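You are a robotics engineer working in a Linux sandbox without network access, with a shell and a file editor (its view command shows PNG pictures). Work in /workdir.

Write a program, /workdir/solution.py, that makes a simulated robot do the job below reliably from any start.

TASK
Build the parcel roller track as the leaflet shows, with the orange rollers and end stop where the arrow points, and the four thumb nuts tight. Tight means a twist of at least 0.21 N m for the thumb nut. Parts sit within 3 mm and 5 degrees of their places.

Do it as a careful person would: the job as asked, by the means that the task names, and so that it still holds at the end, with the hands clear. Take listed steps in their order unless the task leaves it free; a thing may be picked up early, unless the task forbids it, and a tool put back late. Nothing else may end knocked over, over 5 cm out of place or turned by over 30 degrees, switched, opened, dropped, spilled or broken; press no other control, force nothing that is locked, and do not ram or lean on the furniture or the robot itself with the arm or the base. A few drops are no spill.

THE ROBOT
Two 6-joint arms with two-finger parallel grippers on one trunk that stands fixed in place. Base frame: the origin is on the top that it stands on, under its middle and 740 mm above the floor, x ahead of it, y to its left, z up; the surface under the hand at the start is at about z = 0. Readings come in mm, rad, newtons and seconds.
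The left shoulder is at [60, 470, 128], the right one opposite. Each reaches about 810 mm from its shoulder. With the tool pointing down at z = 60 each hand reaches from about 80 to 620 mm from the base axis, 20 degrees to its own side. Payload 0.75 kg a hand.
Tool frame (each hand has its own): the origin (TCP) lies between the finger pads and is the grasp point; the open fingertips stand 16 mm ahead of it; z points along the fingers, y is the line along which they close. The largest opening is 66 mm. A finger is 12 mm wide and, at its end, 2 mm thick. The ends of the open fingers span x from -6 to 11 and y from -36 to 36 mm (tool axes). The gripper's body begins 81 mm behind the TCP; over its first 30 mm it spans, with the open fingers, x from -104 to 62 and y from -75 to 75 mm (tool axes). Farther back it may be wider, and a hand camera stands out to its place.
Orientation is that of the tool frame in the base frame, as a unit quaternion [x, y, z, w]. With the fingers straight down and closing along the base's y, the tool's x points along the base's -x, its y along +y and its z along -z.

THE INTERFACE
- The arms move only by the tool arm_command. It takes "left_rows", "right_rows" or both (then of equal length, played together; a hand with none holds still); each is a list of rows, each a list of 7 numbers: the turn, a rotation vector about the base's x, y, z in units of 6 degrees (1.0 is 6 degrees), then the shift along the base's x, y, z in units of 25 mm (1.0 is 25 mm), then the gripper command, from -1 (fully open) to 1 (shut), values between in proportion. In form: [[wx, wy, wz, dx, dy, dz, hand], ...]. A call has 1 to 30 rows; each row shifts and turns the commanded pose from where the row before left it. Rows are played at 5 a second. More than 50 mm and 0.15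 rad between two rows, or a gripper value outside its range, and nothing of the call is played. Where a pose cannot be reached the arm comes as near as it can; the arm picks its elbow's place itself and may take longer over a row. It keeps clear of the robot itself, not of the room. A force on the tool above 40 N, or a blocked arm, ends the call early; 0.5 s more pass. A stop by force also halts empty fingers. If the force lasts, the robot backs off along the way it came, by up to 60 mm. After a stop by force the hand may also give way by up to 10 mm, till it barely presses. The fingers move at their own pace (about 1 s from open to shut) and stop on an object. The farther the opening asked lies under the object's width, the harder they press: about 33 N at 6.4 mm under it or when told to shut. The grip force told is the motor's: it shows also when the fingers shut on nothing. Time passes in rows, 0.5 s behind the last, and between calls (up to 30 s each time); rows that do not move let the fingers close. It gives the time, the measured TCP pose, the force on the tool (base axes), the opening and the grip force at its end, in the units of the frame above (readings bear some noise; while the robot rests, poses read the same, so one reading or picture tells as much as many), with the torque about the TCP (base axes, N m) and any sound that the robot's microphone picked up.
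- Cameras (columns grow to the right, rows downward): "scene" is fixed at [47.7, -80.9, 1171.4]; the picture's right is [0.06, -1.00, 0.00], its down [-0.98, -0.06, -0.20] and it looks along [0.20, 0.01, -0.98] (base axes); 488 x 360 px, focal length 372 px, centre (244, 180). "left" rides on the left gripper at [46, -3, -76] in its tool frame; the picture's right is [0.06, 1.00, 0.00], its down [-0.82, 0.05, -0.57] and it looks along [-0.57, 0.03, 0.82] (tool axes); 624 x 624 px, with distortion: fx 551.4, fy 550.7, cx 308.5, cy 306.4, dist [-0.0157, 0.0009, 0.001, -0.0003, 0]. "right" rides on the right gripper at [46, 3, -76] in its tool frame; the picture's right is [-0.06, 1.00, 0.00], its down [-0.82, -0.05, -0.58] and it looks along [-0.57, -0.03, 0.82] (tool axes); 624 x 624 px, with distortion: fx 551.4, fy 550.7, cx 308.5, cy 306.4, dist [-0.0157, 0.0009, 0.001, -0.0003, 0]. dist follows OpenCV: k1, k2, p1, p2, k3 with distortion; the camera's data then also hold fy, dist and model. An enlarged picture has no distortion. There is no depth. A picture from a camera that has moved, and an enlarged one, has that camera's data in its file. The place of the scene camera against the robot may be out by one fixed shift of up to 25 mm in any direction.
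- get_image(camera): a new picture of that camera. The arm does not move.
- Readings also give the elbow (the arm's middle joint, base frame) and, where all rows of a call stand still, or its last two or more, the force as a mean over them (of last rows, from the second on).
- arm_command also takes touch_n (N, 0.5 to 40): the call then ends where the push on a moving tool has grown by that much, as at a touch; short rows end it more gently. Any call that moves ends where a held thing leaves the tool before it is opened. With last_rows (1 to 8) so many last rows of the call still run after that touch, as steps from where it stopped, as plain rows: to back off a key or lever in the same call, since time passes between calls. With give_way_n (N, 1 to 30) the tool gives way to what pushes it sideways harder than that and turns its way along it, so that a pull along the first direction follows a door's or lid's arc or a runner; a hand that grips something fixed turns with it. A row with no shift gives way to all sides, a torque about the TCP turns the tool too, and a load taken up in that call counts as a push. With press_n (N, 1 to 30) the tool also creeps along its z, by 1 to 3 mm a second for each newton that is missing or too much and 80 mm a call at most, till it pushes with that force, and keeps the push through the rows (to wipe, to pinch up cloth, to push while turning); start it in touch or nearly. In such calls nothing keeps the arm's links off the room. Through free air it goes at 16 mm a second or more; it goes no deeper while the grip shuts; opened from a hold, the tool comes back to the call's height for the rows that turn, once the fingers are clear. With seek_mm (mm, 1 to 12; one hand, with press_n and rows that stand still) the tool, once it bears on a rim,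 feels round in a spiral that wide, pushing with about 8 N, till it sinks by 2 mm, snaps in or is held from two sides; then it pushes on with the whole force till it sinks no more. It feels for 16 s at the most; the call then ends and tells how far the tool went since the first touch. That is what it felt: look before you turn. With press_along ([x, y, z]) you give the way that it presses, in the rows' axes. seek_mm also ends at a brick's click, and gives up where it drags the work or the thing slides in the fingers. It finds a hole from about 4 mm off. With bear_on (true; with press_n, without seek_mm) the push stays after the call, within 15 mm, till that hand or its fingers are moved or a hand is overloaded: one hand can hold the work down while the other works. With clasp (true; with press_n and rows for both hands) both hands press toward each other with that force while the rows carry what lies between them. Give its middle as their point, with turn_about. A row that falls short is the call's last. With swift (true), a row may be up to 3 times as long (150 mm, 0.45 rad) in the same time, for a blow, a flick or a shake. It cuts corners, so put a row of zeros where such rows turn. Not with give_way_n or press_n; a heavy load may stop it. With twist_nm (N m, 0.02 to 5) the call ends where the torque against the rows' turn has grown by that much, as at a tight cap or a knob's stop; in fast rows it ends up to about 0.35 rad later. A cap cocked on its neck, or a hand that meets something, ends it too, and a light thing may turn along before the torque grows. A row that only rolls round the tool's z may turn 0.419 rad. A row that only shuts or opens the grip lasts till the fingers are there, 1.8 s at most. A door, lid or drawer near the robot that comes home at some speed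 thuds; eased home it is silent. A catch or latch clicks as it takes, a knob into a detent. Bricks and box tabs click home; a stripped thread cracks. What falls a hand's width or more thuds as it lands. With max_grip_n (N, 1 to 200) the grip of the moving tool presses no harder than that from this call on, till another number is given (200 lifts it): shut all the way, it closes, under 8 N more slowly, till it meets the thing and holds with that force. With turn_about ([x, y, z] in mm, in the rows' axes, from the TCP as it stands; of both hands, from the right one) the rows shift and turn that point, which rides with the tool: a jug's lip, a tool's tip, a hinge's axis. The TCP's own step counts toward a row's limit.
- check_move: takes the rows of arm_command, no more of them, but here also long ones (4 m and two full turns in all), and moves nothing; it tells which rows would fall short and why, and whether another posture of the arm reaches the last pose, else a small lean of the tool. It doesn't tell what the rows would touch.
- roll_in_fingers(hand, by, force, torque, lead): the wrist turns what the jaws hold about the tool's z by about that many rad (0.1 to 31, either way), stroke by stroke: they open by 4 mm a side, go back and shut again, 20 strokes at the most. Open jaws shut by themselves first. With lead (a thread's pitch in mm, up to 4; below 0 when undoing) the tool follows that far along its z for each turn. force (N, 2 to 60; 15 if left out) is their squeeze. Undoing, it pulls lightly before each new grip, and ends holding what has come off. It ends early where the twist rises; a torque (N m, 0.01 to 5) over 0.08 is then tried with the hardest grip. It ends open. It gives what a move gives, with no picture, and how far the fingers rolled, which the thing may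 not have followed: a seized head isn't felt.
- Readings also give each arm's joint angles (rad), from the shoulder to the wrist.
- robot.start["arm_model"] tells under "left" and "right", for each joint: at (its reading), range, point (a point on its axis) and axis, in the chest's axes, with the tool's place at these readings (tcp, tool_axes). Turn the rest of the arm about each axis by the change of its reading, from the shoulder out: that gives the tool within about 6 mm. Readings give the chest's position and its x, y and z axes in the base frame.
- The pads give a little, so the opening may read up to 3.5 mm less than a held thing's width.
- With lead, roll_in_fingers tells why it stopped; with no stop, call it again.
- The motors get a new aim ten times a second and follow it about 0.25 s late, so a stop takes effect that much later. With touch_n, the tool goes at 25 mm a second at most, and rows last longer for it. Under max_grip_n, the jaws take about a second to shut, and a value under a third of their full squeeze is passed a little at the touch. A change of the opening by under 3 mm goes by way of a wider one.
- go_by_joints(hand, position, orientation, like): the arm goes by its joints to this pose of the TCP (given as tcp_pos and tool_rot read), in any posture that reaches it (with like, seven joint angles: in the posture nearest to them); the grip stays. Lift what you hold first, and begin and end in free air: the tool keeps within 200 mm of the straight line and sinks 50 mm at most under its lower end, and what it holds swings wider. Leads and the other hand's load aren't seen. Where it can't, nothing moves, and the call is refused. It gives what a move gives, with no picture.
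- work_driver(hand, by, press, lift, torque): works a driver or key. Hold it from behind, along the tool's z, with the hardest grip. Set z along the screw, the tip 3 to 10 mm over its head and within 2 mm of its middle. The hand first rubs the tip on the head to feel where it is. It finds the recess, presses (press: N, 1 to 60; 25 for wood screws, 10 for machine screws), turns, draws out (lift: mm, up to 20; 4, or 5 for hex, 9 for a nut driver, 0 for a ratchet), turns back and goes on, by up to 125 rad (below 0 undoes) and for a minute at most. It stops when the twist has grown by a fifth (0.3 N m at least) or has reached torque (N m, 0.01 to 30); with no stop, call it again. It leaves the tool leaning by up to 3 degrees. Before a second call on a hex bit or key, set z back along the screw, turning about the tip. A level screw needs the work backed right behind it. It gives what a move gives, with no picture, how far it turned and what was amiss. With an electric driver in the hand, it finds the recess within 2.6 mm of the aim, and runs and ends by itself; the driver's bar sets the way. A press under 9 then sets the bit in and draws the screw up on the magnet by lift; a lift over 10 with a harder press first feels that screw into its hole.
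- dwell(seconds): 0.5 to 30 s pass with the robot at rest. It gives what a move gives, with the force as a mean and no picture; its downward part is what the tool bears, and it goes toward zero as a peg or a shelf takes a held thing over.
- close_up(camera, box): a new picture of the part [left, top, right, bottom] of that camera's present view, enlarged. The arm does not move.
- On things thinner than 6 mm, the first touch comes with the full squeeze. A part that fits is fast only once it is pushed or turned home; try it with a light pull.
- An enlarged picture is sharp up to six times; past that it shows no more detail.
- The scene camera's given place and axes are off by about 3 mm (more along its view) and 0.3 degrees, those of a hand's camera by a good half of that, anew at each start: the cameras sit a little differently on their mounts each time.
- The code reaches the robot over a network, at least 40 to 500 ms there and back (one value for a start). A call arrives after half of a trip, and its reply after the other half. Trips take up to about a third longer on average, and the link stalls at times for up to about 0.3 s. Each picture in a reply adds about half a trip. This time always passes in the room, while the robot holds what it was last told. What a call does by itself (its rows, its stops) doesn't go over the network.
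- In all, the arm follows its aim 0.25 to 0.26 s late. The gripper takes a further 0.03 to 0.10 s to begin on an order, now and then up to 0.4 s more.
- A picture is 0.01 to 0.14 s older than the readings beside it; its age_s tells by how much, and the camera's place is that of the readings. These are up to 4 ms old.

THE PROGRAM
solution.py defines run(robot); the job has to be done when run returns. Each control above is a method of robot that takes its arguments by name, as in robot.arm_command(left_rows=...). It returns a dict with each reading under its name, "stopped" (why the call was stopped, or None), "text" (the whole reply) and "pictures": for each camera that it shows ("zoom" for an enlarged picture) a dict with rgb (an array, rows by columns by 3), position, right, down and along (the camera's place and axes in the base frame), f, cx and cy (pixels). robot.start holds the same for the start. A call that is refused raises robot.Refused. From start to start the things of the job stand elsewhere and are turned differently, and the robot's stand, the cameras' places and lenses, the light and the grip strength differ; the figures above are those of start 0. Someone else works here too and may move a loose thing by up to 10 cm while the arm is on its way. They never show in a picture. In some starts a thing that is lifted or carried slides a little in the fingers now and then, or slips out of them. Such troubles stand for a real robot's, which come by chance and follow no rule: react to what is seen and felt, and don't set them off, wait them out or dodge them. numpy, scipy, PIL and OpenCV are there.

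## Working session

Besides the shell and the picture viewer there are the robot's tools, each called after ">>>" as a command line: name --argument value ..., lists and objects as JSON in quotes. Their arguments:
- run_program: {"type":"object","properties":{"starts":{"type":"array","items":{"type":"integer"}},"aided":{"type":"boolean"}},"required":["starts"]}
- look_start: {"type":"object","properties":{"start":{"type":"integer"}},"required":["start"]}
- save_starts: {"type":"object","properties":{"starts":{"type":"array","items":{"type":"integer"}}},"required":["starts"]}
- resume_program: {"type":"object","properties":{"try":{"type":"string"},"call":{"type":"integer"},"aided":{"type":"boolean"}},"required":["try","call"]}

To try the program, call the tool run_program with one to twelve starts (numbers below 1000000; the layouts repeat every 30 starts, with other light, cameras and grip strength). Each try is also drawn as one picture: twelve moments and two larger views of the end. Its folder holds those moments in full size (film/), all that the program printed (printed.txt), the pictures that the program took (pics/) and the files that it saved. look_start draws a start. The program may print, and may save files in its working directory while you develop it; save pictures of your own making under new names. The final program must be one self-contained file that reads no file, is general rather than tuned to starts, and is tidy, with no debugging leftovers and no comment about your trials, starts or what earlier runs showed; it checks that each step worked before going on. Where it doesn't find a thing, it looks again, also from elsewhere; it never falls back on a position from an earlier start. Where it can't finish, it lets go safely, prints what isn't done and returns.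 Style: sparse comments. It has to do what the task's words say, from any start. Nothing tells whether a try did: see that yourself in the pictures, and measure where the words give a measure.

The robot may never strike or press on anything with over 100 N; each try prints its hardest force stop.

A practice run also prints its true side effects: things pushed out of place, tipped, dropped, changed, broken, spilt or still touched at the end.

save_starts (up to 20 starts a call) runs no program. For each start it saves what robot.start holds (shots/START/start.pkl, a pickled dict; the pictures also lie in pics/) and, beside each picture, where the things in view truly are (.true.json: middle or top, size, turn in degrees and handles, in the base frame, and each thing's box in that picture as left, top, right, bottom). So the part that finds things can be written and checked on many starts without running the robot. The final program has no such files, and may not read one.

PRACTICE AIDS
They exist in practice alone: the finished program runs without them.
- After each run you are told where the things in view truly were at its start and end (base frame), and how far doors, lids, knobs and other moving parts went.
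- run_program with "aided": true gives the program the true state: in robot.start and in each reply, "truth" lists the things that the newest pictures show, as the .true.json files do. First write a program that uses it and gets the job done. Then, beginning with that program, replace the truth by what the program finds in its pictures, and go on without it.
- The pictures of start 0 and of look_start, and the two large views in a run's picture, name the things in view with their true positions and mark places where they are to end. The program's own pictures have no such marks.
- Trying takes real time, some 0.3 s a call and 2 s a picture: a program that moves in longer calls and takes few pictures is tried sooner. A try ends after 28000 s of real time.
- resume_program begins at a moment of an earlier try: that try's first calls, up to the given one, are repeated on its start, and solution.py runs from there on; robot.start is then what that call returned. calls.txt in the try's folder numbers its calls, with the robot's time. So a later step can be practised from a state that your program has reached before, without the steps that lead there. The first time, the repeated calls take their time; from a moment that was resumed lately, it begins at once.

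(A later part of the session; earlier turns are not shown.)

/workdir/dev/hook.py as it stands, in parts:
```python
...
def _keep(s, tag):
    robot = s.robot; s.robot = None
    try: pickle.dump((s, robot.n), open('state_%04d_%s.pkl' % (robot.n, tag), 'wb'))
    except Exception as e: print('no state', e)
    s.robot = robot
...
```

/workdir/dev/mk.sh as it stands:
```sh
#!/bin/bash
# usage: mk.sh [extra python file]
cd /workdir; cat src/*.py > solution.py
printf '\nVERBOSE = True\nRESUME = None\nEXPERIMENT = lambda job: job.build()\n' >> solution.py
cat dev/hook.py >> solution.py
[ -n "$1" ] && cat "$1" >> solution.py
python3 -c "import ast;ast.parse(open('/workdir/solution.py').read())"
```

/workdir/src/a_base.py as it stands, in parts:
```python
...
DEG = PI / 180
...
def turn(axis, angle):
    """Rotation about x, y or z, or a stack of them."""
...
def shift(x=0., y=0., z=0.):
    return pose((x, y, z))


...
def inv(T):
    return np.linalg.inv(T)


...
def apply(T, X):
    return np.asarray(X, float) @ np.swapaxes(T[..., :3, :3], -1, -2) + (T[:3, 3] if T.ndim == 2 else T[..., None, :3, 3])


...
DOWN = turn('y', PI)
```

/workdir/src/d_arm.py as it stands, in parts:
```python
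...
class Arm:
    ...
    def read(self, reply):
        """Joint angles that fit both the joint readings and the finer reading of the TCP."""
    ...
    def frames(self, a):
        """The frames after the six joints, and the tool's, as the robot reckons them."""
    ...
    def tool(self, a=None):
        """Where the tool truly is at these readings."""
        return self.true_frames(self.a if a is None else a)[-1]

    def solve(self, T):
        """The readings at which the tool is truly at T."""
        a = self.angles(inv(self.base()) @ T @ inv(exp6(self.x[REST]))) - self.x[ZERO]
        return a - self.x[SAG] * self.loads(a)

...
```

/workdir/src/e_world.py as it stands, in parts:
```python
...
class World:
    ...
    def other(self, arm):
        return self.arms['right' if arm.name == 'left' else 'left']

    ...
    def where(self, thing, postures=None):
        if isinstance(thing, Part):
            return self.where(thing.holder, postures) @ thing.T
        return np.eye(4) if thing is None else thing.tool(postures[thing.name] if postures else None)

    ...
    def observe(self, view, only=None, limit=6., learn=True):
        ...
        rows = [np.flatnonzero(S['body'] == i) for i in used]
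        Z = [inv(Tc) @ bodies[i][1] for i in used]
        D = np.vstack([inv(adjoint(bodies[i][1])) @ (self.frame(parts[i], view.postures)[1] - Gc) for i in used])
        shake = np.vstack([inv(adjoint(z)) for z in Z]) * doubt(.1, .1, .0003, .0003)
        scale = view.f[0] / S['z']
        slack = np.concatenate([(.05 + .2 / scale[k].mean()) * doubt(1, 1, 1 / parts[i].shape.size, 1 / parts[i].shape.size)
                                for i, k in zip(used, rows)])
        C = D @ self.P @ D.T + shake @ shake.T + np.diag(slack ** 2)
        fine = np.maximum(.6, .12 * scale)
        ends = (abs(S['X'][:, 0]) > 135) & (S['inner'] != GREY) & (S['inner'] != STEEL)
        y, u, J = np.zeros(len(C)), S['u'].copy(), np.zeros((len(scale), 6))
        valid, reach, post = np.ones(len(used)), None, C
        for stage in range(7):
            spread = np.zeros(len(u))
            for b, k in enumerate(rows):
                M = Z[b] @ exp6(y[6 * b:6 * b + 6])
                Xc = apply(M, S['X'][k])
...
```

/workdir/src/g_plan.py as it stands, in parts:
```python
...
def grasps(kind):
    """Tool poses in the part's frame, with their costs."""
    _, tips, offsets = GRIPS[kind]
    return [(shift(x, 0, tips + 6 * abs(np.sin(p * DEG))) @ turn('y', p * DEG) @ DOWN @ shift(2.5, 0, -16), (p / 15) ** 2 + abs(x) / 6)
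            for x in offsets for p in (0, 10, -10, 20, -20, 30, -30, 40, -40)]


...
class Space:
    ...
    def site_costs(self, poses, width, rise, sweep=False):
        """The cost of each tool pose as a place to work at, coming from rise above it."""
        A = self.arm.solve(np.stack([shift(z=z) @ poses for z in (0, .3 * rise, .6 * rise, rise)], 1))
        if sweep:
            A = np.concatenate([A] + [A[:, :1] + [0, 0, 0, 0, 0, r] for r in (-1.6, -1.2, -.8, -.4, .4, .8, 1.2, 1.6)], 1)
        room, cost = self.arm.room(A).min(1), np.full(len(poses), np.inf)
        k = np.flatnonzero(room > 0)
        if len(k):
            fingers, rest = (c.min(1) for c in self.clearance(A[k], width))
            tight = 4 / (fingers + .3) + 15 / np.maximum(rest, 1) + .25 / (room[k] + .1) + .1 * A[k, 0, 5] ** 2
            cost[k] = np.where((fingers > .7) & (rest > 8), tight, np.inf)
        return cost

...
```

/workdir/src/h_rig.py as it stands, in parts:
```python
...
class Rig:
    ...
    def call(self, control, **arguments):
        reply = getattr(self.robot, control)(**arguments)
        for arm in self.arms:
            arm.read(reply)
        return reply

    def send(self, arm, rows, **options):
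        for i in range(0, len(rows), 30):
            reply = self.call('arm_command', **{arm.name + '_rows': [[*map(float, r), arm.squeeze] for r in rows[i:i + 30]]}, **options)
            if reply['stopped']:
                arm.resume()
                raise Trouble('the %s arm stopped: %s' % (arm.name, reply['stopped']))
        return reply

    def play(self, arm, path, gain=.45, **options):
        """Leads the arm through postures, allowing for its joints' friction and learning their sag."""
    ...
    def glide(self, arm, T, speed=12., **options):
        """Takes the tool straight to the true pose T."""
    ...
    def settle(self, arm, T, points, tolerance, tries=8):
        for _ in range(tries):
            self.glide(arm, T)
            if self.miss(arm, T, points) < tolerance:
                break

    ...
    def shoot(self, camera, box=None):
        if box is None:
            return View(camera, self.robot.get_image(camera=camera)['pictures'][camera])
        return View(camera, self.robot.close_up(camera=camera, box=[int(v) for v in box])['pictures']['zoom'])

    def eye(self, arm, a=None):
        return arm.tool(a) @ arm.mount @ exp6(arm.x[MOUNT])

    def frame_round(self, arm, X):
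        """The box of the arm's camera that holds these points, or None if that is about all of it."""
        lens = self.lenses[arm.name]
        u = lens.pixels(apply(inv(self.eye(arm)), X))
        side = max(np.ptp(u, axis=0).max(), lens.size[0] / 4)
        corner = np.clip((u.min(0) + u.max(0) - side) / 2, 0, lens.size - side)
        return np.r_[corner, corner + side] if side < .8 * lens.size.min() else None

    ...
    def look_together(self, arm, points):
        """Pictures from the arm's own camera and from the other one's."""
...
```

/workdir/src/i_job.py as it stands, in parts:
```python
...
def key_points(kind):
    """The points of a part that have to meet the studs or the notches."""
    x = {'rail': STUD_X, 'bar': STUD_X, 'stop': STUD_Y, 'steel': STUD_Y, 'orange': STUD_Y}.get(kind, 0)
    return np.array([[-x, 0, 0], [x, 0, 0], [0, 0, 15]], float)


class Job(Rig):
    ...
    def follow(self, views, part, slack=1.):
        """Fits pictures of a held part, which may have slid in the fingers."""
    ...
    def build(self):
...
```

```bash
cd /workdir; cat src/i_job.py
```

```text
# ---------------------------------------------------------------- the job

def mean_share(result):
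    return sum(n * s for n, s in result.values()) / (sum(n for n, _ in result.values()) + 30)


def key_points(kind):
    """The points of a part that have to meet the studs or the notches."""
    x = {'rail': STUD_X, 'bar': STUD_X, 'stop': STUD_Y, 'steel': STUD_Y, 'orange': STUD_Y}.get(kind, 0)
    return np.array([[-x, 0, 0], [x, 0, 0], [0, 0, 15]], float)


class Job(Rig):
    def __init__(self, robot):
        super().__init__(robot)
        self.move = None

    # ------------------------------------------------------------ finding

    def park(self):
        for arm in self.arms:
            if self.world.bed.found:
                self.travel(arm, arm.aside(PI / 2, 230, 270))
            else:
                self.swing(arm, arm.aside(PI / 2, 230, 270))

    def review(self, view, limit=6.):
        """Fits the parts to a picture, and looks in it for those that are missing or not where they were."""
        world = self.world
        result = world.observe(view, limit=limit)
        for part, (n, share) in result.items():
            if part.holder is None and n >= 25 and share < .55:
                saved = world.save()
                better = world.acquire_lying(view, part, part.T)
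                if better > max(.65, share + .15):
                    result[part] = n, better
                else:
                    world.restore(saved)
                    part.lost = share < .2
        if any(p.lost for p in world.parts):
            discover(world, view)
        return result

    def survey(self):
        """Finds the parts, and learns from them where the arms and cameras truly are."""
        world = self.world
        self.park()
        for _ in range(3):
            overview = self.overview()
            discover(world, overview)
            if world.bed.found:
                break
        else:
            raise Trouble('the track bed is not to be seen')
        find_leaflets(world, overview)
        views = []
        for arm in self.arms:
            own = np.array([p.T[:3, 3] for p in world.known() if (p.T - world.bed.T)[1, 3] * arm.side > 0] or [world.bed.T[:3, 3]])
            middle = world.bed.T[:3, 3] * [1, 1, 0]
            targets = [middle, middle, middle + [0, 70 * arm.side, 0], own.mean(0), own[(own[:, 1] * arm.side).argmax()] - [0, 60 * arm.side, 0],
                       middle + [120, 100 * arm.side, 0], middle]
            count = 0
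            for target in targets * 2:
                view = self.calibrate(arm, target, count)
                views += [view] * bool(view)
                count += bool(view)
                if count == len(targets):
                    break
            else:
                raise Trouble('the %s camera does not show the parts' % arm.name)
            self.make_way(arm)
        world.refit(views + [overview])
        find_leaflets(world, overview)

    def calibrate(self, arm, target, count):
        """Looks at the target from where that tells most about the arm."""
        world, space = self.world, Space(self.world, arm)
        A = space.viewpoints(target, (420,) if count == 0 else (280, 350), 70 if count < 2 else 40)
        A = A[np.random.default_rng(len(A)).permutation(len(A))[:120]]
        if not len(A):
            return None
        gains = []
        for a in A:
            T, G = world.frame(arm, {arm.name: a})
            D = inv(adjoint(T)) @ (G - world.frame(world.bed)[1]) / doubt(.5, .5, .002, .002)[:, None]
            gains.append(np.linalg.slogdet(np.eye(6) + D @ world.P @ D.T)[1] * (count > 0) - .3 * abs(a - arm.a).max()
                         - 8 * (1 + T[2, 2]) * (count == 0))
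        self.travel(arm, A[np.argmax(gains)])
        view, saved = self.look(arm), world.save()
        if count == 0:
            world.aim(view)
        if mean_share(world.observe(view, limit=12, learn=count < 3)) < .5:
            world.restore(saved)
            return None
        if count >= 3:
            self.review(view)
        return view

    def look_at(self, target, distances, arm=None):
        """Takes a picture of a spot with a hand camera, from a new side."""
        arm = arm or min(self.arms, key=lambda a: norm(a.shoulder[:2] - target[:2]))
        self.grip(arm, 66)
        A = Space(self.world, arm, alone=True).viewpoints(target, distances, 30)
        A = A[abs(A - arm.a).max(1) > .3]
        if len(A):
            goal = A[np.argmin(4 * self.eye(arm, A)[:, 2, 2] + .4 * abs(A - arm.a).max(1))]
            self.clear_for(arm, goal[None])
            self.travel(arm, goal)
        view = self.look(arm)
        return view, self.review(view)

    def search(self, kind):
        """Looks for missing parts of a kind: where they were last, then from above, then all over the table."""
        def missing():
            return [p for p in self.world.of(kind) if p.lost]

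        for part in missing():
            for distances in ((330, 380), (400, 460)) * part.found:
                if part.lost:
                    self.look_at(part.T[:3, 3] * [1, 1, 0], distances)
        if missing():
            self.park()
            discover(self.world, self.overview())
        for x, y in [(x, y) for y in (0, -200, 200, -380, 400, 550) for x in (160, 350, 520)]:
            if missing():
                self.look_at(np.array([x, y, 0.]), (330, 400))
        if missing():
            raise Trouble('a %s is not to be found' % kind)

    # ------------------------------------------------------------ carrying

    def clear_for(self, arm, A):
        """Moves the other arm away if it is near any of these postures."""
        other = self.world.other(arm)
        centres, radii = arm.balls(A)
        centres = np.concatenate([centres, apply(arm.tool(A), [[0, 0, -30]])], 1)
        there, sizes = Space(self.world, arm).other
        reach = 170 * any(p.shape.size > 100 for p in [self.move.part] if self.move) if self.move else 60
        if (norm(centres[:, :, None] - there) - np.r_[radii, max(reach, 80)][:, None] - sizes).min() < 45:
            self.make_way(other)

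    def pick(self, move):
        world, arm, part = self.world, move.arm, move.part
        width = GRIPS[part.kind][0]
        planned = world.where(part) @ move.spin @ move.grasp
        above = arm.solve(shift(z=LIFT) @ planned)
        self.clear_for(arm, above[None])
        arm.squeeze = -1.
        self.travel(arm, above)
        self.glide(arm, shift(z=LIFT - 8) @ planned)
        world.blur(part, doubt(1, 0, 0, .5 / part.shape.size))
        n, share = self.review(self.look(arm)).get(part, (0, 0))
        T = world.where(part) @ move.spin @ move.grasp
        if share < .5 or part.lost:
            part.lost |= norm((T - planned)[:3, 3]) < 5
            raise Trouble('the %s is not where it was' % part.kind)
        if not np.isfinite(Space(world, arm, part, alone=True).site_costs(T[None], width + PICK_GAP - 2, 40)[0]) or norm((T - planned)[:3, 3]) > 25:
            raise Trouble('the %s has to be taken another way' % part.kind)
        self.grip(arm, width + PICK_GAP)
        points = np.array([[-30., 0, 16], [30, 0, 16]])
        self.settle(arm, shift(z=part.shape.hi[2] - GRIPS[part.kind][1] + 8) @ T, points, 1.5)
        self.glide(arm, shift(z=6) @ T, 6)
        self.settle(arm, T, points, .7, 4)
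        self.grip(arm, 0)
        if not width - 4.5 < arm.width < width + 2:
            part.lost = True
            raise Trouble('the fingers missed the %s' % part.kind)
        world.put(part, world.where(part) @ move.spin, arm, doubt(1, 1, .02, .02))
        arm.held = part
        self.rise(arm, LIFT)
        self.follow([self.look(arm)], part)

    def follow(self, views, part, slack=1.):
        """Fits pictures of a held part, which may have slid in the fingers."""
        world = self.world
        world.blur(part, slack * doubt(1, 1, .015, .008))
        shares = []
        for view in views:
            world.advance(view)
            n, share = world.observe(view).get(part, (0, 0))
            if share < .55 and (n >= 25 or view is views[0]):
                saved = world.save()
                if world.acquire_held(view, part) > max(.55, share):
                    n, share = world.observe(view, [part], learn=False)[part]
                else:
                    world.restore(saved)
            shares.append(share)
        if max(shares) < .45:
            raise Trouble('the %s is not to be seen in the fingers' % part.kind)

    def seat(self, move):
        """Where the part belongs on the bed; a roller goes by the rails as they lie."""
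        if move.part.kind not in ROLLERS:
            return move.end
        x = move.goal[0, 3]
        a, b = sorted((apply(p.T, [x * np.sign(p.T[0, 0]), 0, 0]) for p in self.world.of('rail')), key=lambda X: X[1])
        return flat(*(a + b)[:2] / 2, 0, np.arctan2(a[0] - b[0], b[1] - a[1])) @ shift(-x) @ move.end

    def insert(self, move):
        """Lowers the held part onto the studs or into the notches."""
        world, arm, part = self.world, move.arm, move.part
        entry, bottom = entry_height(part.kind), move.end[2, 3]

        def target(z):
            return world.where(world.bed) @ shift(z=z - bottom) @ self.seat(move) @ inv(part.T)

        def points():
            return apply(part.T, key_points(part.kind))

        def look(slack):
            X = apply(world.where(part), np.vstack([key_points(part.kind) + d for d in 45 * np.r_[np.eye(3), -np.eye(3)]]))
            self.follow(self.look_together(arm, X), part, slack)

        above = arm.solve(target(entry + HOVER))
        self.clear_for(arm, np.array([above, arm.solve(target(bottom))]))
        self.travel(arm, above)
        self.glide(arm, target(entry + HOVER - 6))
        self.post_watcher(arm, part)
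        for _ in range(4):
            world.blur(world.bed, doubt(.7, 0, 0, .003))
            self.settle(arm, target(entry + 9), points(), 1.5)
            for _ in range(4):
                look(1.)
                if self.miss(arm, target(world.where(part)[2, 3]), points()) < 2.5:
                    break
                self.settle(arm, target(entry + 8), points(), 1.)
            self.settle(arm, target(entry + 5.5), points(), 1.2, 3)
            self.settle(arm, target(entry + 2.5), points(), .8, 6)
            if part.kind == 'nut':
                return self.screw(move)
            self.glide(arm, target(entry - 7), 3, gain=.2)
            world.blur(world.bed, doubt(.7, 0, 0, .003))
            look(1.5)
            heights = apply(world.where(part), key_points(part.kind)[:2])[:, 2]
            if heights.max() < entry - 3.5 and np.ptp(heights) < 4.5:
                break
            self.rise(arm, entry + 12 - heights.min())
        else:
            raise Trouble('the %s does not go in' % part.kind)
        z = heights.mean()
        for z in np.linspace(z, bottom + 3, int((z - bottom) / 11) + 2)[1:]:
            self.glide(arm, target(z), 5, gain=.3)
        for _ in range(3):
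            self.glide(arm, target(bottom + .3), 4, gain=.3)
            if world.where(part)[2, 3] < bottom + 1.2:
                break

    def release(self, arm, holder, T):
        part = arm.held
        self.grip(arm, GRIPS[part.kind][0] + PLACE_GAP)
        self.world.put(part, T, holder, doubt(1, .5, .5 / part.shape.size, 1 / part.shape.size))
        arm.held = None

    def place(self, move):
        world, arm, part = self.world, move.arm, move.part
        self.insert(move)
        seat = self.seat(move)
        self.release(arm, world.bed, world.where(world.bed) @ seat)
        part.goal = move.goal
        self.rise(arm, max(entry_height(part.kind) + HOVER - 5 - seat[2, 3], 30))
        self.grip(arm, 66)
        world.blur(world.bed, doubt(1, 0, 0, .005))
        result = self.review(self.look(arm))
        self.confirm(part, result)

    def confirm(self, part, result):
        off = norm(apply(part.T, key_points(part.kind)) - apply(self.move.end, key_points(part.kind))).max()
        if result.get(part, (0, 0))[1] < .45 or off > 2.8:
            print('doubt', part.kind, result.get(part), off)

    def set_down(self, move):
        """Lays the held part on the table."""
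        world, arm, part = self.world, move.arm, move.part
        above = arm.solve(shift(z=LIFT) @ move.end @ inv(part.T))
        self.clear_for(arm, above[None])
        self.travel(arm, above)
        self.glide(arm, shift(z=30) @ move.end @ inv(part.T))
        self.follow([self.look(arm)], part)
        T = move.end @ inv(part.T)
        for z in 12, 4:
            self.glide(arm, shift(z=z) @ T, 6)
        self.settle(arm, shift(z=-.3) @ T, np.zeros((1, 3)), .6, 3)
        self.release(arm, None, move.end)
        world.lay(part, move.end)
        self.rise(arm, LIFT - 8)
        self.grip(arm, 66)
        self.review(self.look(arm))

    def screw(self, move):
        raise SystemExit

    def recover(self):
        """After a mishap: notes what the hands still hold, and lifts them clear."""
        for arm in self.arms:
            part = arm.held
            if part and arm.width < GRIPS[part.kind][0] - 6:
                self.world.lay(part, self.world.where(part) * [[1], [1], [0], [1]])
                part.lost, arm.held = True, None
            if not arm.held and arm.squeeze > .9:
                self.grip(arm, min(arm.width + PICK_GAP, 66) if arm.width > 5 else 20)
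            z = arm.tool()[2, 3]
            if z < 110:
                self.rise(arm, min(60, 125 - z))

    def step(self, kind, goals):
        world = self.world
        if not any(arm.held for arm in self.arms):
            self.move = None
            self.search(kind)
            self.move = next_move(world, kind, goals)
            self.pick(self.move)
        if self.move.goal is None:
            self.set_down(self.move)
        else:
            self.place(self.move)

    def open_goals(self, kind):
        return [g for g in GOALS[kind] if not any(p.goal is g for p in self.world.of(kind))]

    def build(self):
        for kind in GOALS:
            troubles = 0
            while self.open_goals(kind):
                try:
                    self.step(kind, self.open_goals(kind))
                except Trouble as trouble:
                    print('Trying again:', trouble)
                    troubles += 1
                    if troubles > 6:
                        raise
                    self.recover()
```

```bash
cd /workdir; ls; ls runs | tail -8; ls runs/020_start0 | grep -v '^v0' | head -60; ls view | head -50
```

```text
dev
pics
runs
shots
solution.py
src
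start0
view
015_start0
016_start0
017_start0
018_start0
019_start0
019_start3
020_start0
021_start0
calls.txt
film
film.png
moves.pkl
pics
printed.txt
solution.py
state_0041_rail.pkl
state_0101_rail.pkl
state_0146_steel.pkl
state_0190_steel.pkl
state_0220_steel.pkl
state_0267_steel.pkl
state_0307_steel.pkl
state_0344_orange.pkl
state_0385_orange.pkl
state_0431_bar.pkl
state_0467_bar.pkl
state_0510_stop.pkl
state_0542_spacer.pkl
state_0560_spacer.pkl
state_0604_spacer.pkl
state_0608_spacer.pkl
state_0654_nut.pkl
state_0678_end.pkl
state_0678_screw.pkl
a.png
a0.png
a1.png
a11.png
a13.png
a19.png
a23.png
a26.png
a28.png
a3.png
a6.png
b.png
c.png
d.png
sc0.png
sc1.png
sc2.png
```

View /workdir/start0/pics/000_scene.png

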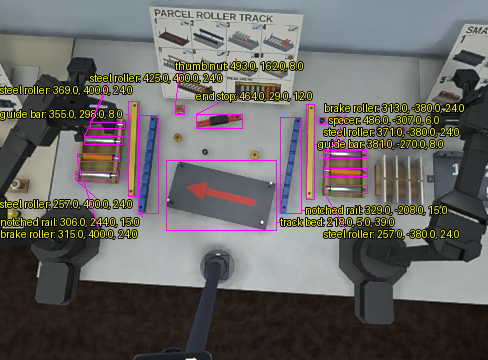

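```bash
cd /workdir; python3 - <<'E'
import re
def sub(f,a,b):
    s=open(f).read(); assert s.count(a)==1,(f,a,s.count(a)); open(f,'w').write(s.replace(a,b))
sub('src/g_plan.py','''    return [(shift(x, 0, tips + 6 * abs(np.sin(p * DEG))) @ turn('y', p * DEG) @ DOWN @ shift(2.5, 0, -16), (p / 15) ** 2 + abs(x) / 6)
''','''    pad = DOWN @ shift(0 if kind == 'nut' else -2, 0, -12)
    return [(shift(x, 0, tips + 4 + 6 * abs(np.sin(p * DEG))) @ turn('y', p * DEG) @ pad, (p / 15) ** 2 + abs(x) / 6)
''')
sub('src/e_world.py','fine = np.maximum(.6, .12 * scale)','fine = np.maximum(.6, .17 * scale)')
sub('src/i_job.py','part.lost = share < .2','part.lost = share < .2 and part is not world.bed')
E
cat > dev/n1.py <<'E'

RESUME='/workdir/runs/020_start0/state_0654_nut.pkl'
def _rep(job,arm,tag,r=None):
    w=job.world; T=inv(w.where(w.bed))@arm.tool(); m=np.array(job.robot.last.get(arm.name+'_moment',[0,0,0]))
    print(tag,'t%.1f'%job.robot.t,'tool',T[:3,3],'tilt',T[:2,2]/DEG,'a6 %.2f'%arm.a[5],'w',arm.width,'f',arm.force,'mz %.3f'%(m@arm.tool()[:3,2]), r['text'].split('\n')[0][:200] if r else '')
def _pic(job,arm,tag):
    w=job.world; o=w.other(arm); X=apply(w.where(w.bed)@job.move.goal,np.array([[x,y,z] for x in(-30,30) for y in(-30,30) for z in (-10,40)]))
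    a=job.shoot(o.name,job.frame_round(o,X)); b=job.shoot(arm.name,job.frame_round(arm,X))
    cv2.imwrite('n_%s.jpg'%tag,np.hstack([cv2.resize(v.rgb[:,:,::-1],(500,500)) for v in (a,b)]))
def screw(self,move):
    arm=move.arm; w=self.world
    _keep(self,'screw'); _rep(self,arm,'hover'); _pic(self,arm,'0')
    r=self.send(arm,np.zeros((8,6)),press_n=4); _rep(self,arm,'press',r); print(r['text']); _pic(self,arm,'1')
    z=arm.frames(arm.a)[-1][:3,2]
    r=self.send(arm,np.tile(np.r_[z*2,0,0,0],(7,1)),press_n=4); _rep(self,arm,'turn',r); _pic(self,arm,'2')
    for k,by in enumerate((6.3,31,31)):
        r=self.call('roll_in_fingers',hand=arm.name,by=by,lead=1.25,torque=.3); print(r['text']); _rep(self,arm,'roll'); _pic(self,arm,'%d'%(3+k))
    raise SystemExit
Job.screw=screw
def EXPERIMENT(job):
    job.world.bed.lost=False
    job.build()
E
dev/mk.sh dev/n1.py; cat shots/0/pics/000_scene.true.json | head -c 1500
```

```text
{"time_s": 0.0, "things": [{"name": "track bed", "centre": [218.0, 5.0, 39.0], "size": [320.0, 150.0, 78.0], "yaw": 80.0, "tilt": 0, "foot_top_z": [0.0, 78.0], "box": [166, 160, 276, 230]}, {"name": "notched rail", "centre": [306.0, 244.0, 15.0], "size": [312.0, 18.0, 30.0], "yaw": 179.0, "tilt": 0, "foot_top_z": [0.0, 30.0], "box": [138, 115, 158, 213]}, {"name": "guide bar", "centre": [355.0, 298.0, 8.0], "size": [312.0, 16.0, 16.0], "yaw": 4.0, "tilt": 0, "foot_top_z": [0.0, 16.0], "box": [128, 101, 139, 196]}, {"name": "spacer", "centre": [356.0, 67.0, 6.0], "size": [19.0, 19.0, 12.0], "yaw": -172.0, "tilt": 0, "foot_top_z": [0.0, 12.0]}, {"name": "notched rail", "centre": [329.0, -208.0, 15.0], "size": [312.0, 18.0, 30.0], "yaw": -7.0, "tilt": 0, "foot_top_z": [0.0, 30.0], "box": [280, 117, 301, 213]}, {"name": "guide bar", "centre": [381.0, -270.0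, 8.0], "size": [312.0, 16.0, 16.0], "yaw": 0.0, "tilt": 0, "foot_top_z": [0.0, 16.0], "box": [306, 104, 314, 199]}, {"name": "spacer", "centre": [486.0, -307.0, 6.0], "size": [19.0, 19.0, 12.0], "yaw": -76.0, "tilt": 0, "foot_top_z": [0.0, 12.0], "box": [319, 117, 325, 124]}, {"name": "end stop", "centre": [464.0, 29.0, 12.0], "size": [26.0, 148.0, 24.0], "yaw": 14.0, "tilt": 0, "foot_top_z": [0.0, 24.0], "box": [196, 114, 242, 128]}, {"name": "steel roller", "centre": [257.0, 400.0, 24.0], "size": [20.0, 20.0, 132.0], "yaw": 0.0, "tilt": 90, "foot_top_z": [12.0, 36.0], "box": [75, 171, 117, 179]}, {"name": "steel roller", "ce
```

>>> resume_program --try "020_start0" --call 654 --aided true

```text
start 0: the program ran to its end; ended at 1059 s after 40 calls; force stops 0; side effects: none; picture: runs/022_start0/film.png
truly, at the start (base frame, mm): track bed middle [218.0, 5.0, 39.0], turned 80.0 degrees; notched rail middle [306.0, 244.0, 15.0], turned 179.0 degrees; guide bar middle [355.0, 298.0, 8.0], turned 4.0 degrees; spacer middle [356.0, 67.0, 6.0], turned -172.0 degrees; notched rail middle [329.0, -208.0, 15.0], turned -7.0 degrees; guide bar middle [381.0, -270.0, 8.0], turned 0.0 degrees; spacer middle [486.0, -307.0, 6.0], turned -76.0 degrees; end stop middle [464.0, 29.0, 12.0], turned 14.0 degrees; steel roller middle [257.0, 400.0, 24.0], turned 0.0 degrees; steel roller middle [257.0, -380.0, 24.0], turned 0.0 degrees; steel roller middle [369.0, 400.0, 24.0], turned 0.0 degrees; steel roller middle [371.0, -380.0, 24.0], turned 0.0 degrees; steel roller middle [425.0, 400.0, 24.0], turned 0.0 degrees; brake roller middle [315.0, 400.0, 24.0], turned 0.0 degrees; brake roller middle [313.0, -380.0, 24.0], turned 0.0 degrees;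 thumb nut middle [493.0, 162.0, 8.0], turned -48.0 degrees
truly, at the end (base frame, mm): track bed middle [218.0, 5.0, 39.0], turned 80.0 degrees; notched rail middle [159.0, 17.0, 26.0], turned 80.0 degrees; guide bar middle [159.0, 17.0, 49.0], turned -100.0 degrees; spacer middle [360.0, 89.0, 6.0], turned 23.0 degrees; notched rail middle [277.0, -6.0, 26.0], turned 80.0 degrees; guide bar middle [277.0, -5.0, 49.0], turned 80.0 degrees; end stop middle [244.0, 145.0, 69.0], turned 80.0 degrees; steel roller middle [218.0, 5.0, 33.0], turned 79.0 degrees; steel roller middle [207.0, -65.0, 33.0], turned -101.0 degrees; steel roller middle [224.0, 40.0, 33.0], turned 79.0 degrees; steel roller middle [199.0, -101.0, 33.0], turned -100.0 degrees; steel roller middle [213.0, -30.0, 33.0], turned 79.0 degrees; brake roller middle [238.0, 111.0, 33.0], turned 79.0 degrees; brake roller middle [232.0, 77.0, 33.0], turned -101.0 degrees; thumb nut middle [184.0, 156.0, 76.0], turned -77.0 degrees; thumb nut middle [397.0, 158.0, 8.0], turned -150.0 degrees
hest position: [-0.1, 0.2, 127.9]
chest axes: [[1.0, 0.0, 0.0], [0.0, 1.0, 0.0], [0.0, 0.0, 1.0]]
fingers rolled: 16.93
strokes: 6
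roll t973.9 tool [142.05  60.75  88.88] tilt [0.89 0.52] a6 2.66 w 40.5 f [ 0.2  0.3 -0.6] mz 0.010 
   [692] roll_in_fingers stopped=the force on the tool changed by as much as was asked; the commanded pose is now the measured one | time: 1058.7 ; left_tcp_pos: [192.8, 151.7, 96.0] ; left_tool_rot: [0.681, 0.732, 0.014, 0.0] ; left_force: [0.0, 1.5, 0.5] ; left_moment: [-0.12, -0.14, 0.01] ; left_grip_width: 65.7 ; left_grip_force: 0.0 ; left_joint angles: [1.19, 0.056, 0.0, 1.958, -0.03, 1.141, -0.295] ; left_elbow: [85.1, 398.2, 423.5] ; right_tcp_pos: [140.0, -97.3, 213.0] ; right_tool_rot: [-0.587, 0.758, 0.205, 0.198] ; right_force: [0.9, 0.2
time: 1058.7
left_tcp_pos: [192.8, 151.7, 96.0]
left_tool_rot: [0.681, 0.732, 0.014, 0.0]
left_force: [0.0, 1.5, 0.5]
left_moment: [-0.12, -0.14, 0.01]
left_grip_width: 65.7
left_grip_force: 0.0
left_joint angles: [1.19, 0.056, 0.0, 1.958, -0.03, 1.141, -0.295]
left_elbow: [85.1, 398.2, 423.5]
right_tcp_pos: [140.0, -97.3, 213.0]
right_tool_rot: [-0.587, 0.758, 0.205, 0.198]
right_force: [0.9, 0.2, -1.0]
right_moment: [0.01, 0.03, -0.04]
right_grip_width: 66.1
right_grip_force: 0.0
right_joint angles: [1.318, -0.269, 0.0, 2.016, 0.108, 0.826, -0.051]
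right_elbow: [55.0, -492.7, 433.5]
chest position: [-0.1, 0.2, 127.9]
chest axes: [[1.0, 0.0, 0.0], [0.0, 1.0, 0.0], [0.0, 0.0, 1.0]]
stopped: the force on the tool changed by as much as was asked; the commanded pose is now the measured one
fingers rolled: 14.312
strokes: 6
roll t1058.7 tool [138.8   53.65  96.95] tilt [0.16 0.76] a6 0.30 w 65.7 f [0.  1.5 0.5] mz -0.009 
Traceback (most recent call last):
  File "solution.py", line 1778, in run
    EXPERIMENT(JOB)
    ~~~~~~~~~~^^^^^
  File "solution.py", line 1805, in EXPERIMENT
    job.build()
    ~~~~~~~~~^^
  File "solution.py", line 1691, in build
    self.step(kind, self.open_goals(kind))
    ~~~~~~~~~^^^^^^^^^^^^^^^^^^^^^^^^^^^^^
  File "solution.py", line 1727, in g
    r = f(s, *a, **k)
  File "solution.py", line 1681, in step
    self.place(self.move)
    ~~~~~~~~~~^^^^^^^^^^^
  File "solution.py", line 1622, in place
    self.insert(move)
    ~~~~~~~~~~~^^^^^^
  File "solution.py", line 1596, in insert
    return self.screw(move)
           ~~~~~~~~~~^^^^^^
  File "solution.py", line 1801, in screw
    raise SystemExit
SystemExit

END call 694 t 1058.7 cpu 2.2128355539999998
```

```bash
cd /workdir; grep -E "^(hover|press|turn|roll|stopped|fingers|strokes|  pick|   v|      g|Try)" runs/022_start0/printed.txt | cut -c1-220; grep -vE "^(left_|right_|chest|time|hover|press|turn|roll|  |==)" runs/022_start0/printed.txt | head -30; tail -20 runs/022_start0/calls.txt | cut -c1-200; python3 -c "
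import cv2,numpy as np
im=[cv2.imread('runs/022_start0/n_%d.jpg'%i) for i in range(6)]
cv2.imwrite('view/a.png',np.vstack([np.hstack(im[i:i+2]) for i in (0,2,4)]))"
```

```text
  pick nut left at [494. 159.] cost 3.4 tilt 0 -> [142.  60.  68.]
      g656 z76.0 e[-0.35  0.37 -0.76] r[ 0.01 -0.01 -0.18] f[-4.  5. -1.]
   v657 l sh0.39 bed(218.8 3.0 79.87) nut 67:0.56 low:
      g659 z39.0 e[-1.36  1.02 -1.99] r[ 0.08  0.15 -0.05] f[ 2. -0.  2.]
      g660 z39.0 e[-0.66  1.44 -2.61] r[ 0.42  0.29 -0.  ] f[-5.  3. -1.]
      g661 z39.0 e[ 2.16 -2.22  1.64] r[-0.36 -0.33  0.06] f[ 0.  1. -2.]
      g662 z39.0 e[-0.01  0.15  0.14] r[-0.02 -0.05 -0.06] f[ 6. -4. -1.]
      g663 z25.0 e[-0.14 -0.4  -0.41] r[-0.06  0.11  0.06] f[ 1. -1.  2.]
      g664 z19.0 e[-0.02  0.52 -0.43] r[ 0.3   0.14 -0.24] f[ 0. -1.  1.]
      g666 z82.2 e[-0.25 -0.4  -0.42] r[ 0.04  0.18 -0.06] f[ 0. -0. -3.]
   v667 l sh0.53 bed(218.8 3.0 79.87) nut 77:0.73 slid[ 1.96  0.36  2.07 -0.09  0.2   0.2 ] sd[0.76 0.53 0.63 1.19 1.14 0.22] low:
      g671 z111.0 e[ 0.12 -0.95  0.73] r[-0.06  0.07  0.13] f[-1.  4. -0.]
      g673 z104.0 e[-0.3   0.66  0.67] r[-0.07  0.07 -0.36] f[ 1. -1.  1.]
   v675 l sh0.65 bed(218.6 3.3 79.91) nut 76:0.66 slid[ 1.91  0.38  2.25 -0.23  0.05  0.2 ] sd[0.5  0.32 0.6  1.24 1.25 0.21] low:bed0.19
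   v674 r sh0.59 bed(218.8 3.3 79.90) nut 54:0.73 slid[ 2.07  0.39  1.98 -0.02  0.15  0.2 ] sd[0.25 0.26 0.2  0.87 0.76 0.21] low:
      g676 z100.6 e[-0.07  0.61 -0.12] r[-0.14 -0.01  0.03] f[ 1. -0.  2.]
      g677 z97.6 e[-0.    0.58  0.55] r[-0.15  0.    0.04] f[ 1. -0.  1.]
hover t876.3 tool [144.21  61.5   98.07] tilt [-0.26 -0.12] a6 0.02 w 25.4 f [ 0.8 -0.1  0.6] mz 0.030 
press t878.7 tool [143.54  61.65  93.38] tilt [-0.03 -0.23] a6 0.02 w 25.3 f [ 0.6 -0.9 -0.2] mz 0.030 time: 878.7
turn t881.0 tool [142.91  58.71  92.79] tilt [-0.45 -0.23] a6 1.48 w 24.9 f [-0.2 -0.7  3.2] mz -0.050 time: 881.0
fingers rolled: 6.301
strokes: 3
roll t910.2 tool [142.13  60.89  91.26] tilt [0.73 0.58] a6 1.48 w 39.3 f [-0.3  1.  -1. ] mz -0.010 
fingers rolled: 16.93
strokes: 6
roll t973.9 tool [142.05  60.75  88.88] tilt [0.89 0.52] a6 2.66 w 40.5 f [ 0.2  0.3 -0.6] mz 0.010 
stopped: the force on the tool changed by as much as was asked; the commanded pose is now the measured one
fingers rolled: 14.312
strokes: 6
roll t1058.7 tool [138.8   53.65  96.95] tilt [0.16 0.76] a6 0.30 w 65.7 f [0.  1.5 0.5] mz -0.009 
left joints allow a turn about the tool's z of: [2.967, -2.967]
fingers rolled: 6.301
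strokes: 3
fingers rolled: 16.93
strokes: 6
stopped: the force on the tool changed by as much as was asked; the commanded pose is now the measured one
fingers rolled: 14.312
strokes: 6
Traceback (most recent call last):
SystemExit

END call 694 t 1058.7 cpu 2.2128355539999998
675 874.5 s get_image
676 875.5 s arm_command
677 876.3 s arm_command
678 876.4 s close_up
679 876.5 s get_image
680 878.7 s arm_command
681 878.8 s close_up
682 878.9 s get_image
683 881.0 s arm_command
684 881.0 s close_up
685 881.1 s get_image
686 910.2 s roll_in_fingers
687 910.2 s close_up
688 910.4 s get_image
689 973.9 s roll_in_fingers
690 974.0 s close_up
691 974.0 s get_image
692 1058.7 s roll_in_fingers
693 1058.8 s close_up
694 1059.0 s get_image
```

View /workdir/view/a.png

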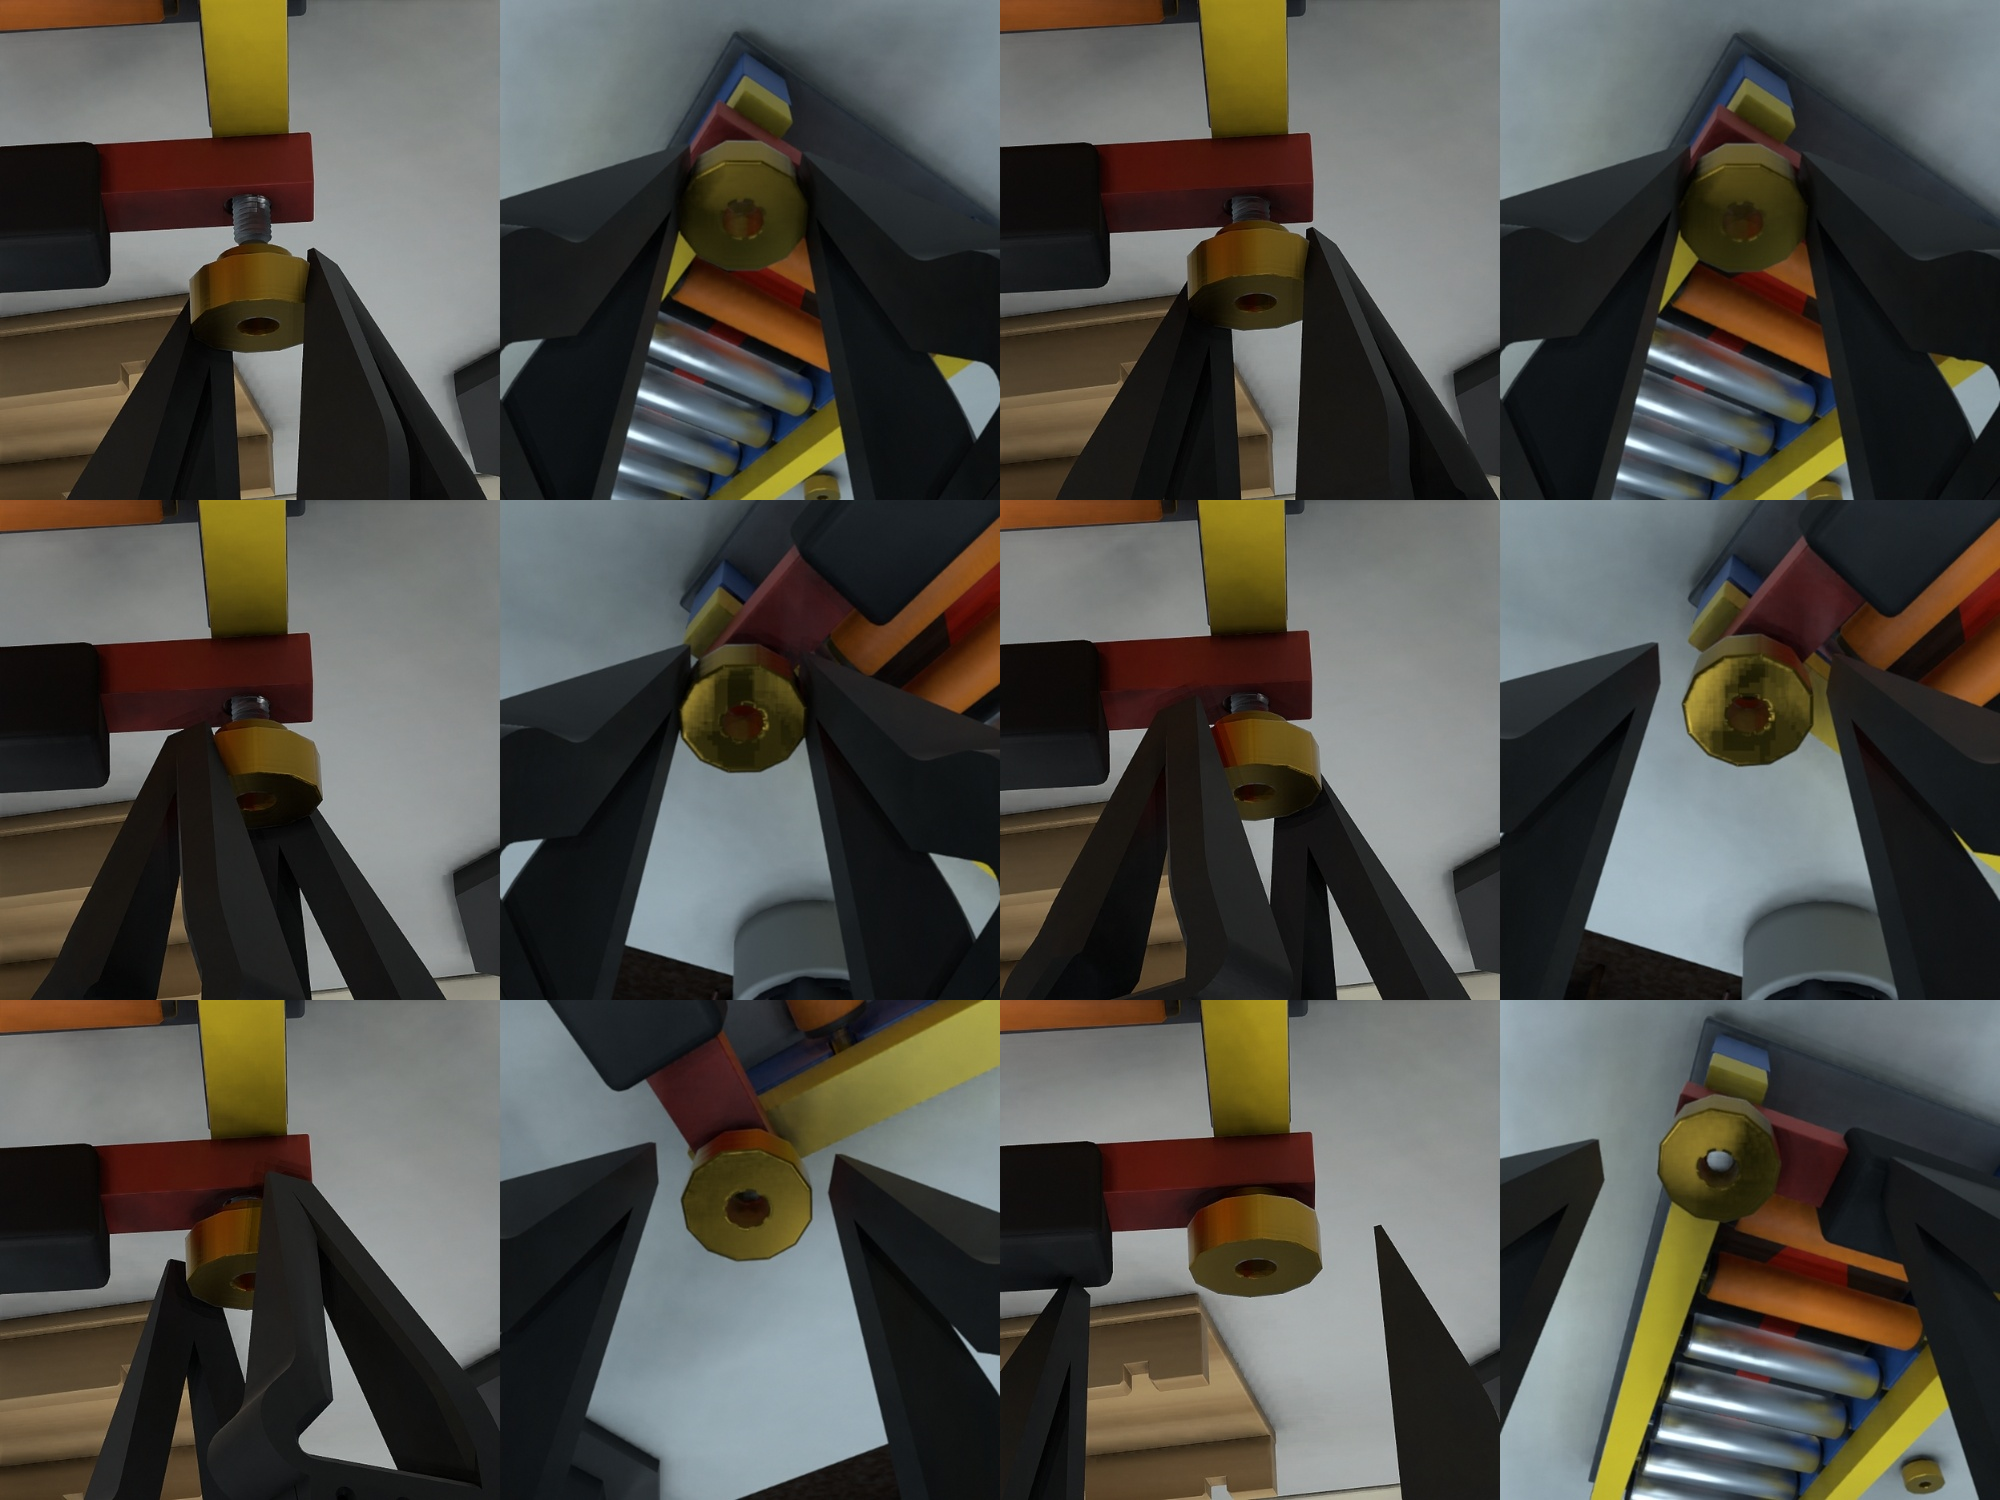

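```bash
cd /workdir; grep -o '"name": "thumb nut"[^}]*' shots/0/pics/000_scene.true.json; python3 - <<'E'
def sub(f,a,b):
    s=open(f).read(); assert s.count(a)==1,(f,a,s.count(a)); open(f,'w').write(s.replace(a,b))
sub('src/g_plan.py',"for r in (-1.6, -1.2, -.8, -.4, .4, .8, 1.2, 1.6)], 1)","for r in .4 * np.arange(1, 9)], 1)")
sub('src/g_plan.py',".1 * A[k, 0, 5] ** 2",".1 * (A[k, 0, 5] + 3.5 * sweep) ** 2")
E
cat > dev/n2.py <<'E'

RESUME='/workdir/runs/020_start0/state_0654_nut.pkl'
def _rep(job,arm,tag,r=None):
    w=job.world; T=inv(w.where(w.bed)@job.move.goal)@w.where(job.move.part); m=np.array(job.robot.last.get(arm.name+'_moment',[0,0,0]))
    print('#',tag,'t%.1f'%job.robot.t,'nut',T[:3,3]+[0,0,68],'tilt',T[:2,2]/DEG,'a6 %.2f'%arm.a[5],'w',arm.width,'f',arm.force,'mz %.3f'%(m@arm.tool()[:3,2]))
def _pic(job,arm,tag):
    w=job.world; o=w.other(arm); X=apply(w.where(w.bed)@job.move.goal,np.array([[x,y,z] for x in(-30,30) for y in(-30,30) for z in (-10,40)]))
    a=job.shoot(o.name,job.frame_round(o,X)); b=job.shoot(arm.name,job.frame_round(arm,X))
    cv2.imwrite('n_%s.jpg'%tag,np.hstack([cv2.resize(v.rgb[:,:,::-1],(500,500)) for v in (a,b)]))
def screw(self,move):
    arm,w,part=move.arm,self.world,move.part
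    def target(z,d=(0,0),r=0): return w.where(w.bed)@shift(*d,z-68)@move.end@turn('z',-r)@inv(part.T)
    pts=apply(part.T,key_points('nut'))
    def look(): self.follow(self.look_together(arm,apply(w.where(part),45*np.r_[np.eye(3),-np.eye(3)])),part,1.)
    def roll(z,d,r0,r1):
        n=int(abs(r1-r0)/.12)+2
        path=arm.solve(np.array([target(z,d,r) for r in np.linspace(r0,r1,n)[1:]])); self.play(arm,path,.1)
    for k,d in enumerate([(0,0),(1.2,0),(0,-1.9),(-2.7,0)]):
        self.settle(arm,target(81,d),pts,.6,5); _rep(self,arm,'hover %s'%(d,))
        self.glide(arm,target(73,d),2.5,gain=0); _rep(self,arm,'down'); look(); _rep(self,arm,'seen'); 
        if k>1: _pic(self,arm,'%d'%(k-2))
        if k<3: self.glide(arm,target(82,d),4,gain=0); _rep(self,arm,'pull')
    r=0
    for k in range(4):
        roll(73,d,r,r+1.2); r+=1.2; _rep(self,arm,'turn'); look(); _rep(self,arm,'seen'); _pic(self,arm,'%d'%(k+2))
        self.glide(arm,target(81,d,r),4,gain=0); _rep(self,arm,'pull')
        if k==1: d=(0,0)
        self.glide(arm,target(73,d,r),2.5,gain=0); _rep(self,arm,'down')
    raise SystemExit
Job.screw=screw
def EXPERIMENT(job):
    job.world.bed.lost=False
    job.build()
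E
dev/mk.sh dev/n2.py
```

```text
"name": "thumb nut", "centre": [493.0, 162.0, 8.0], "size": [28.0, 28.0, 15.0], "yaw": -48.0, "tilt": 0, "foot_top_z": [0.0, 15.0], "box": [175, 105, 184, 114]
```

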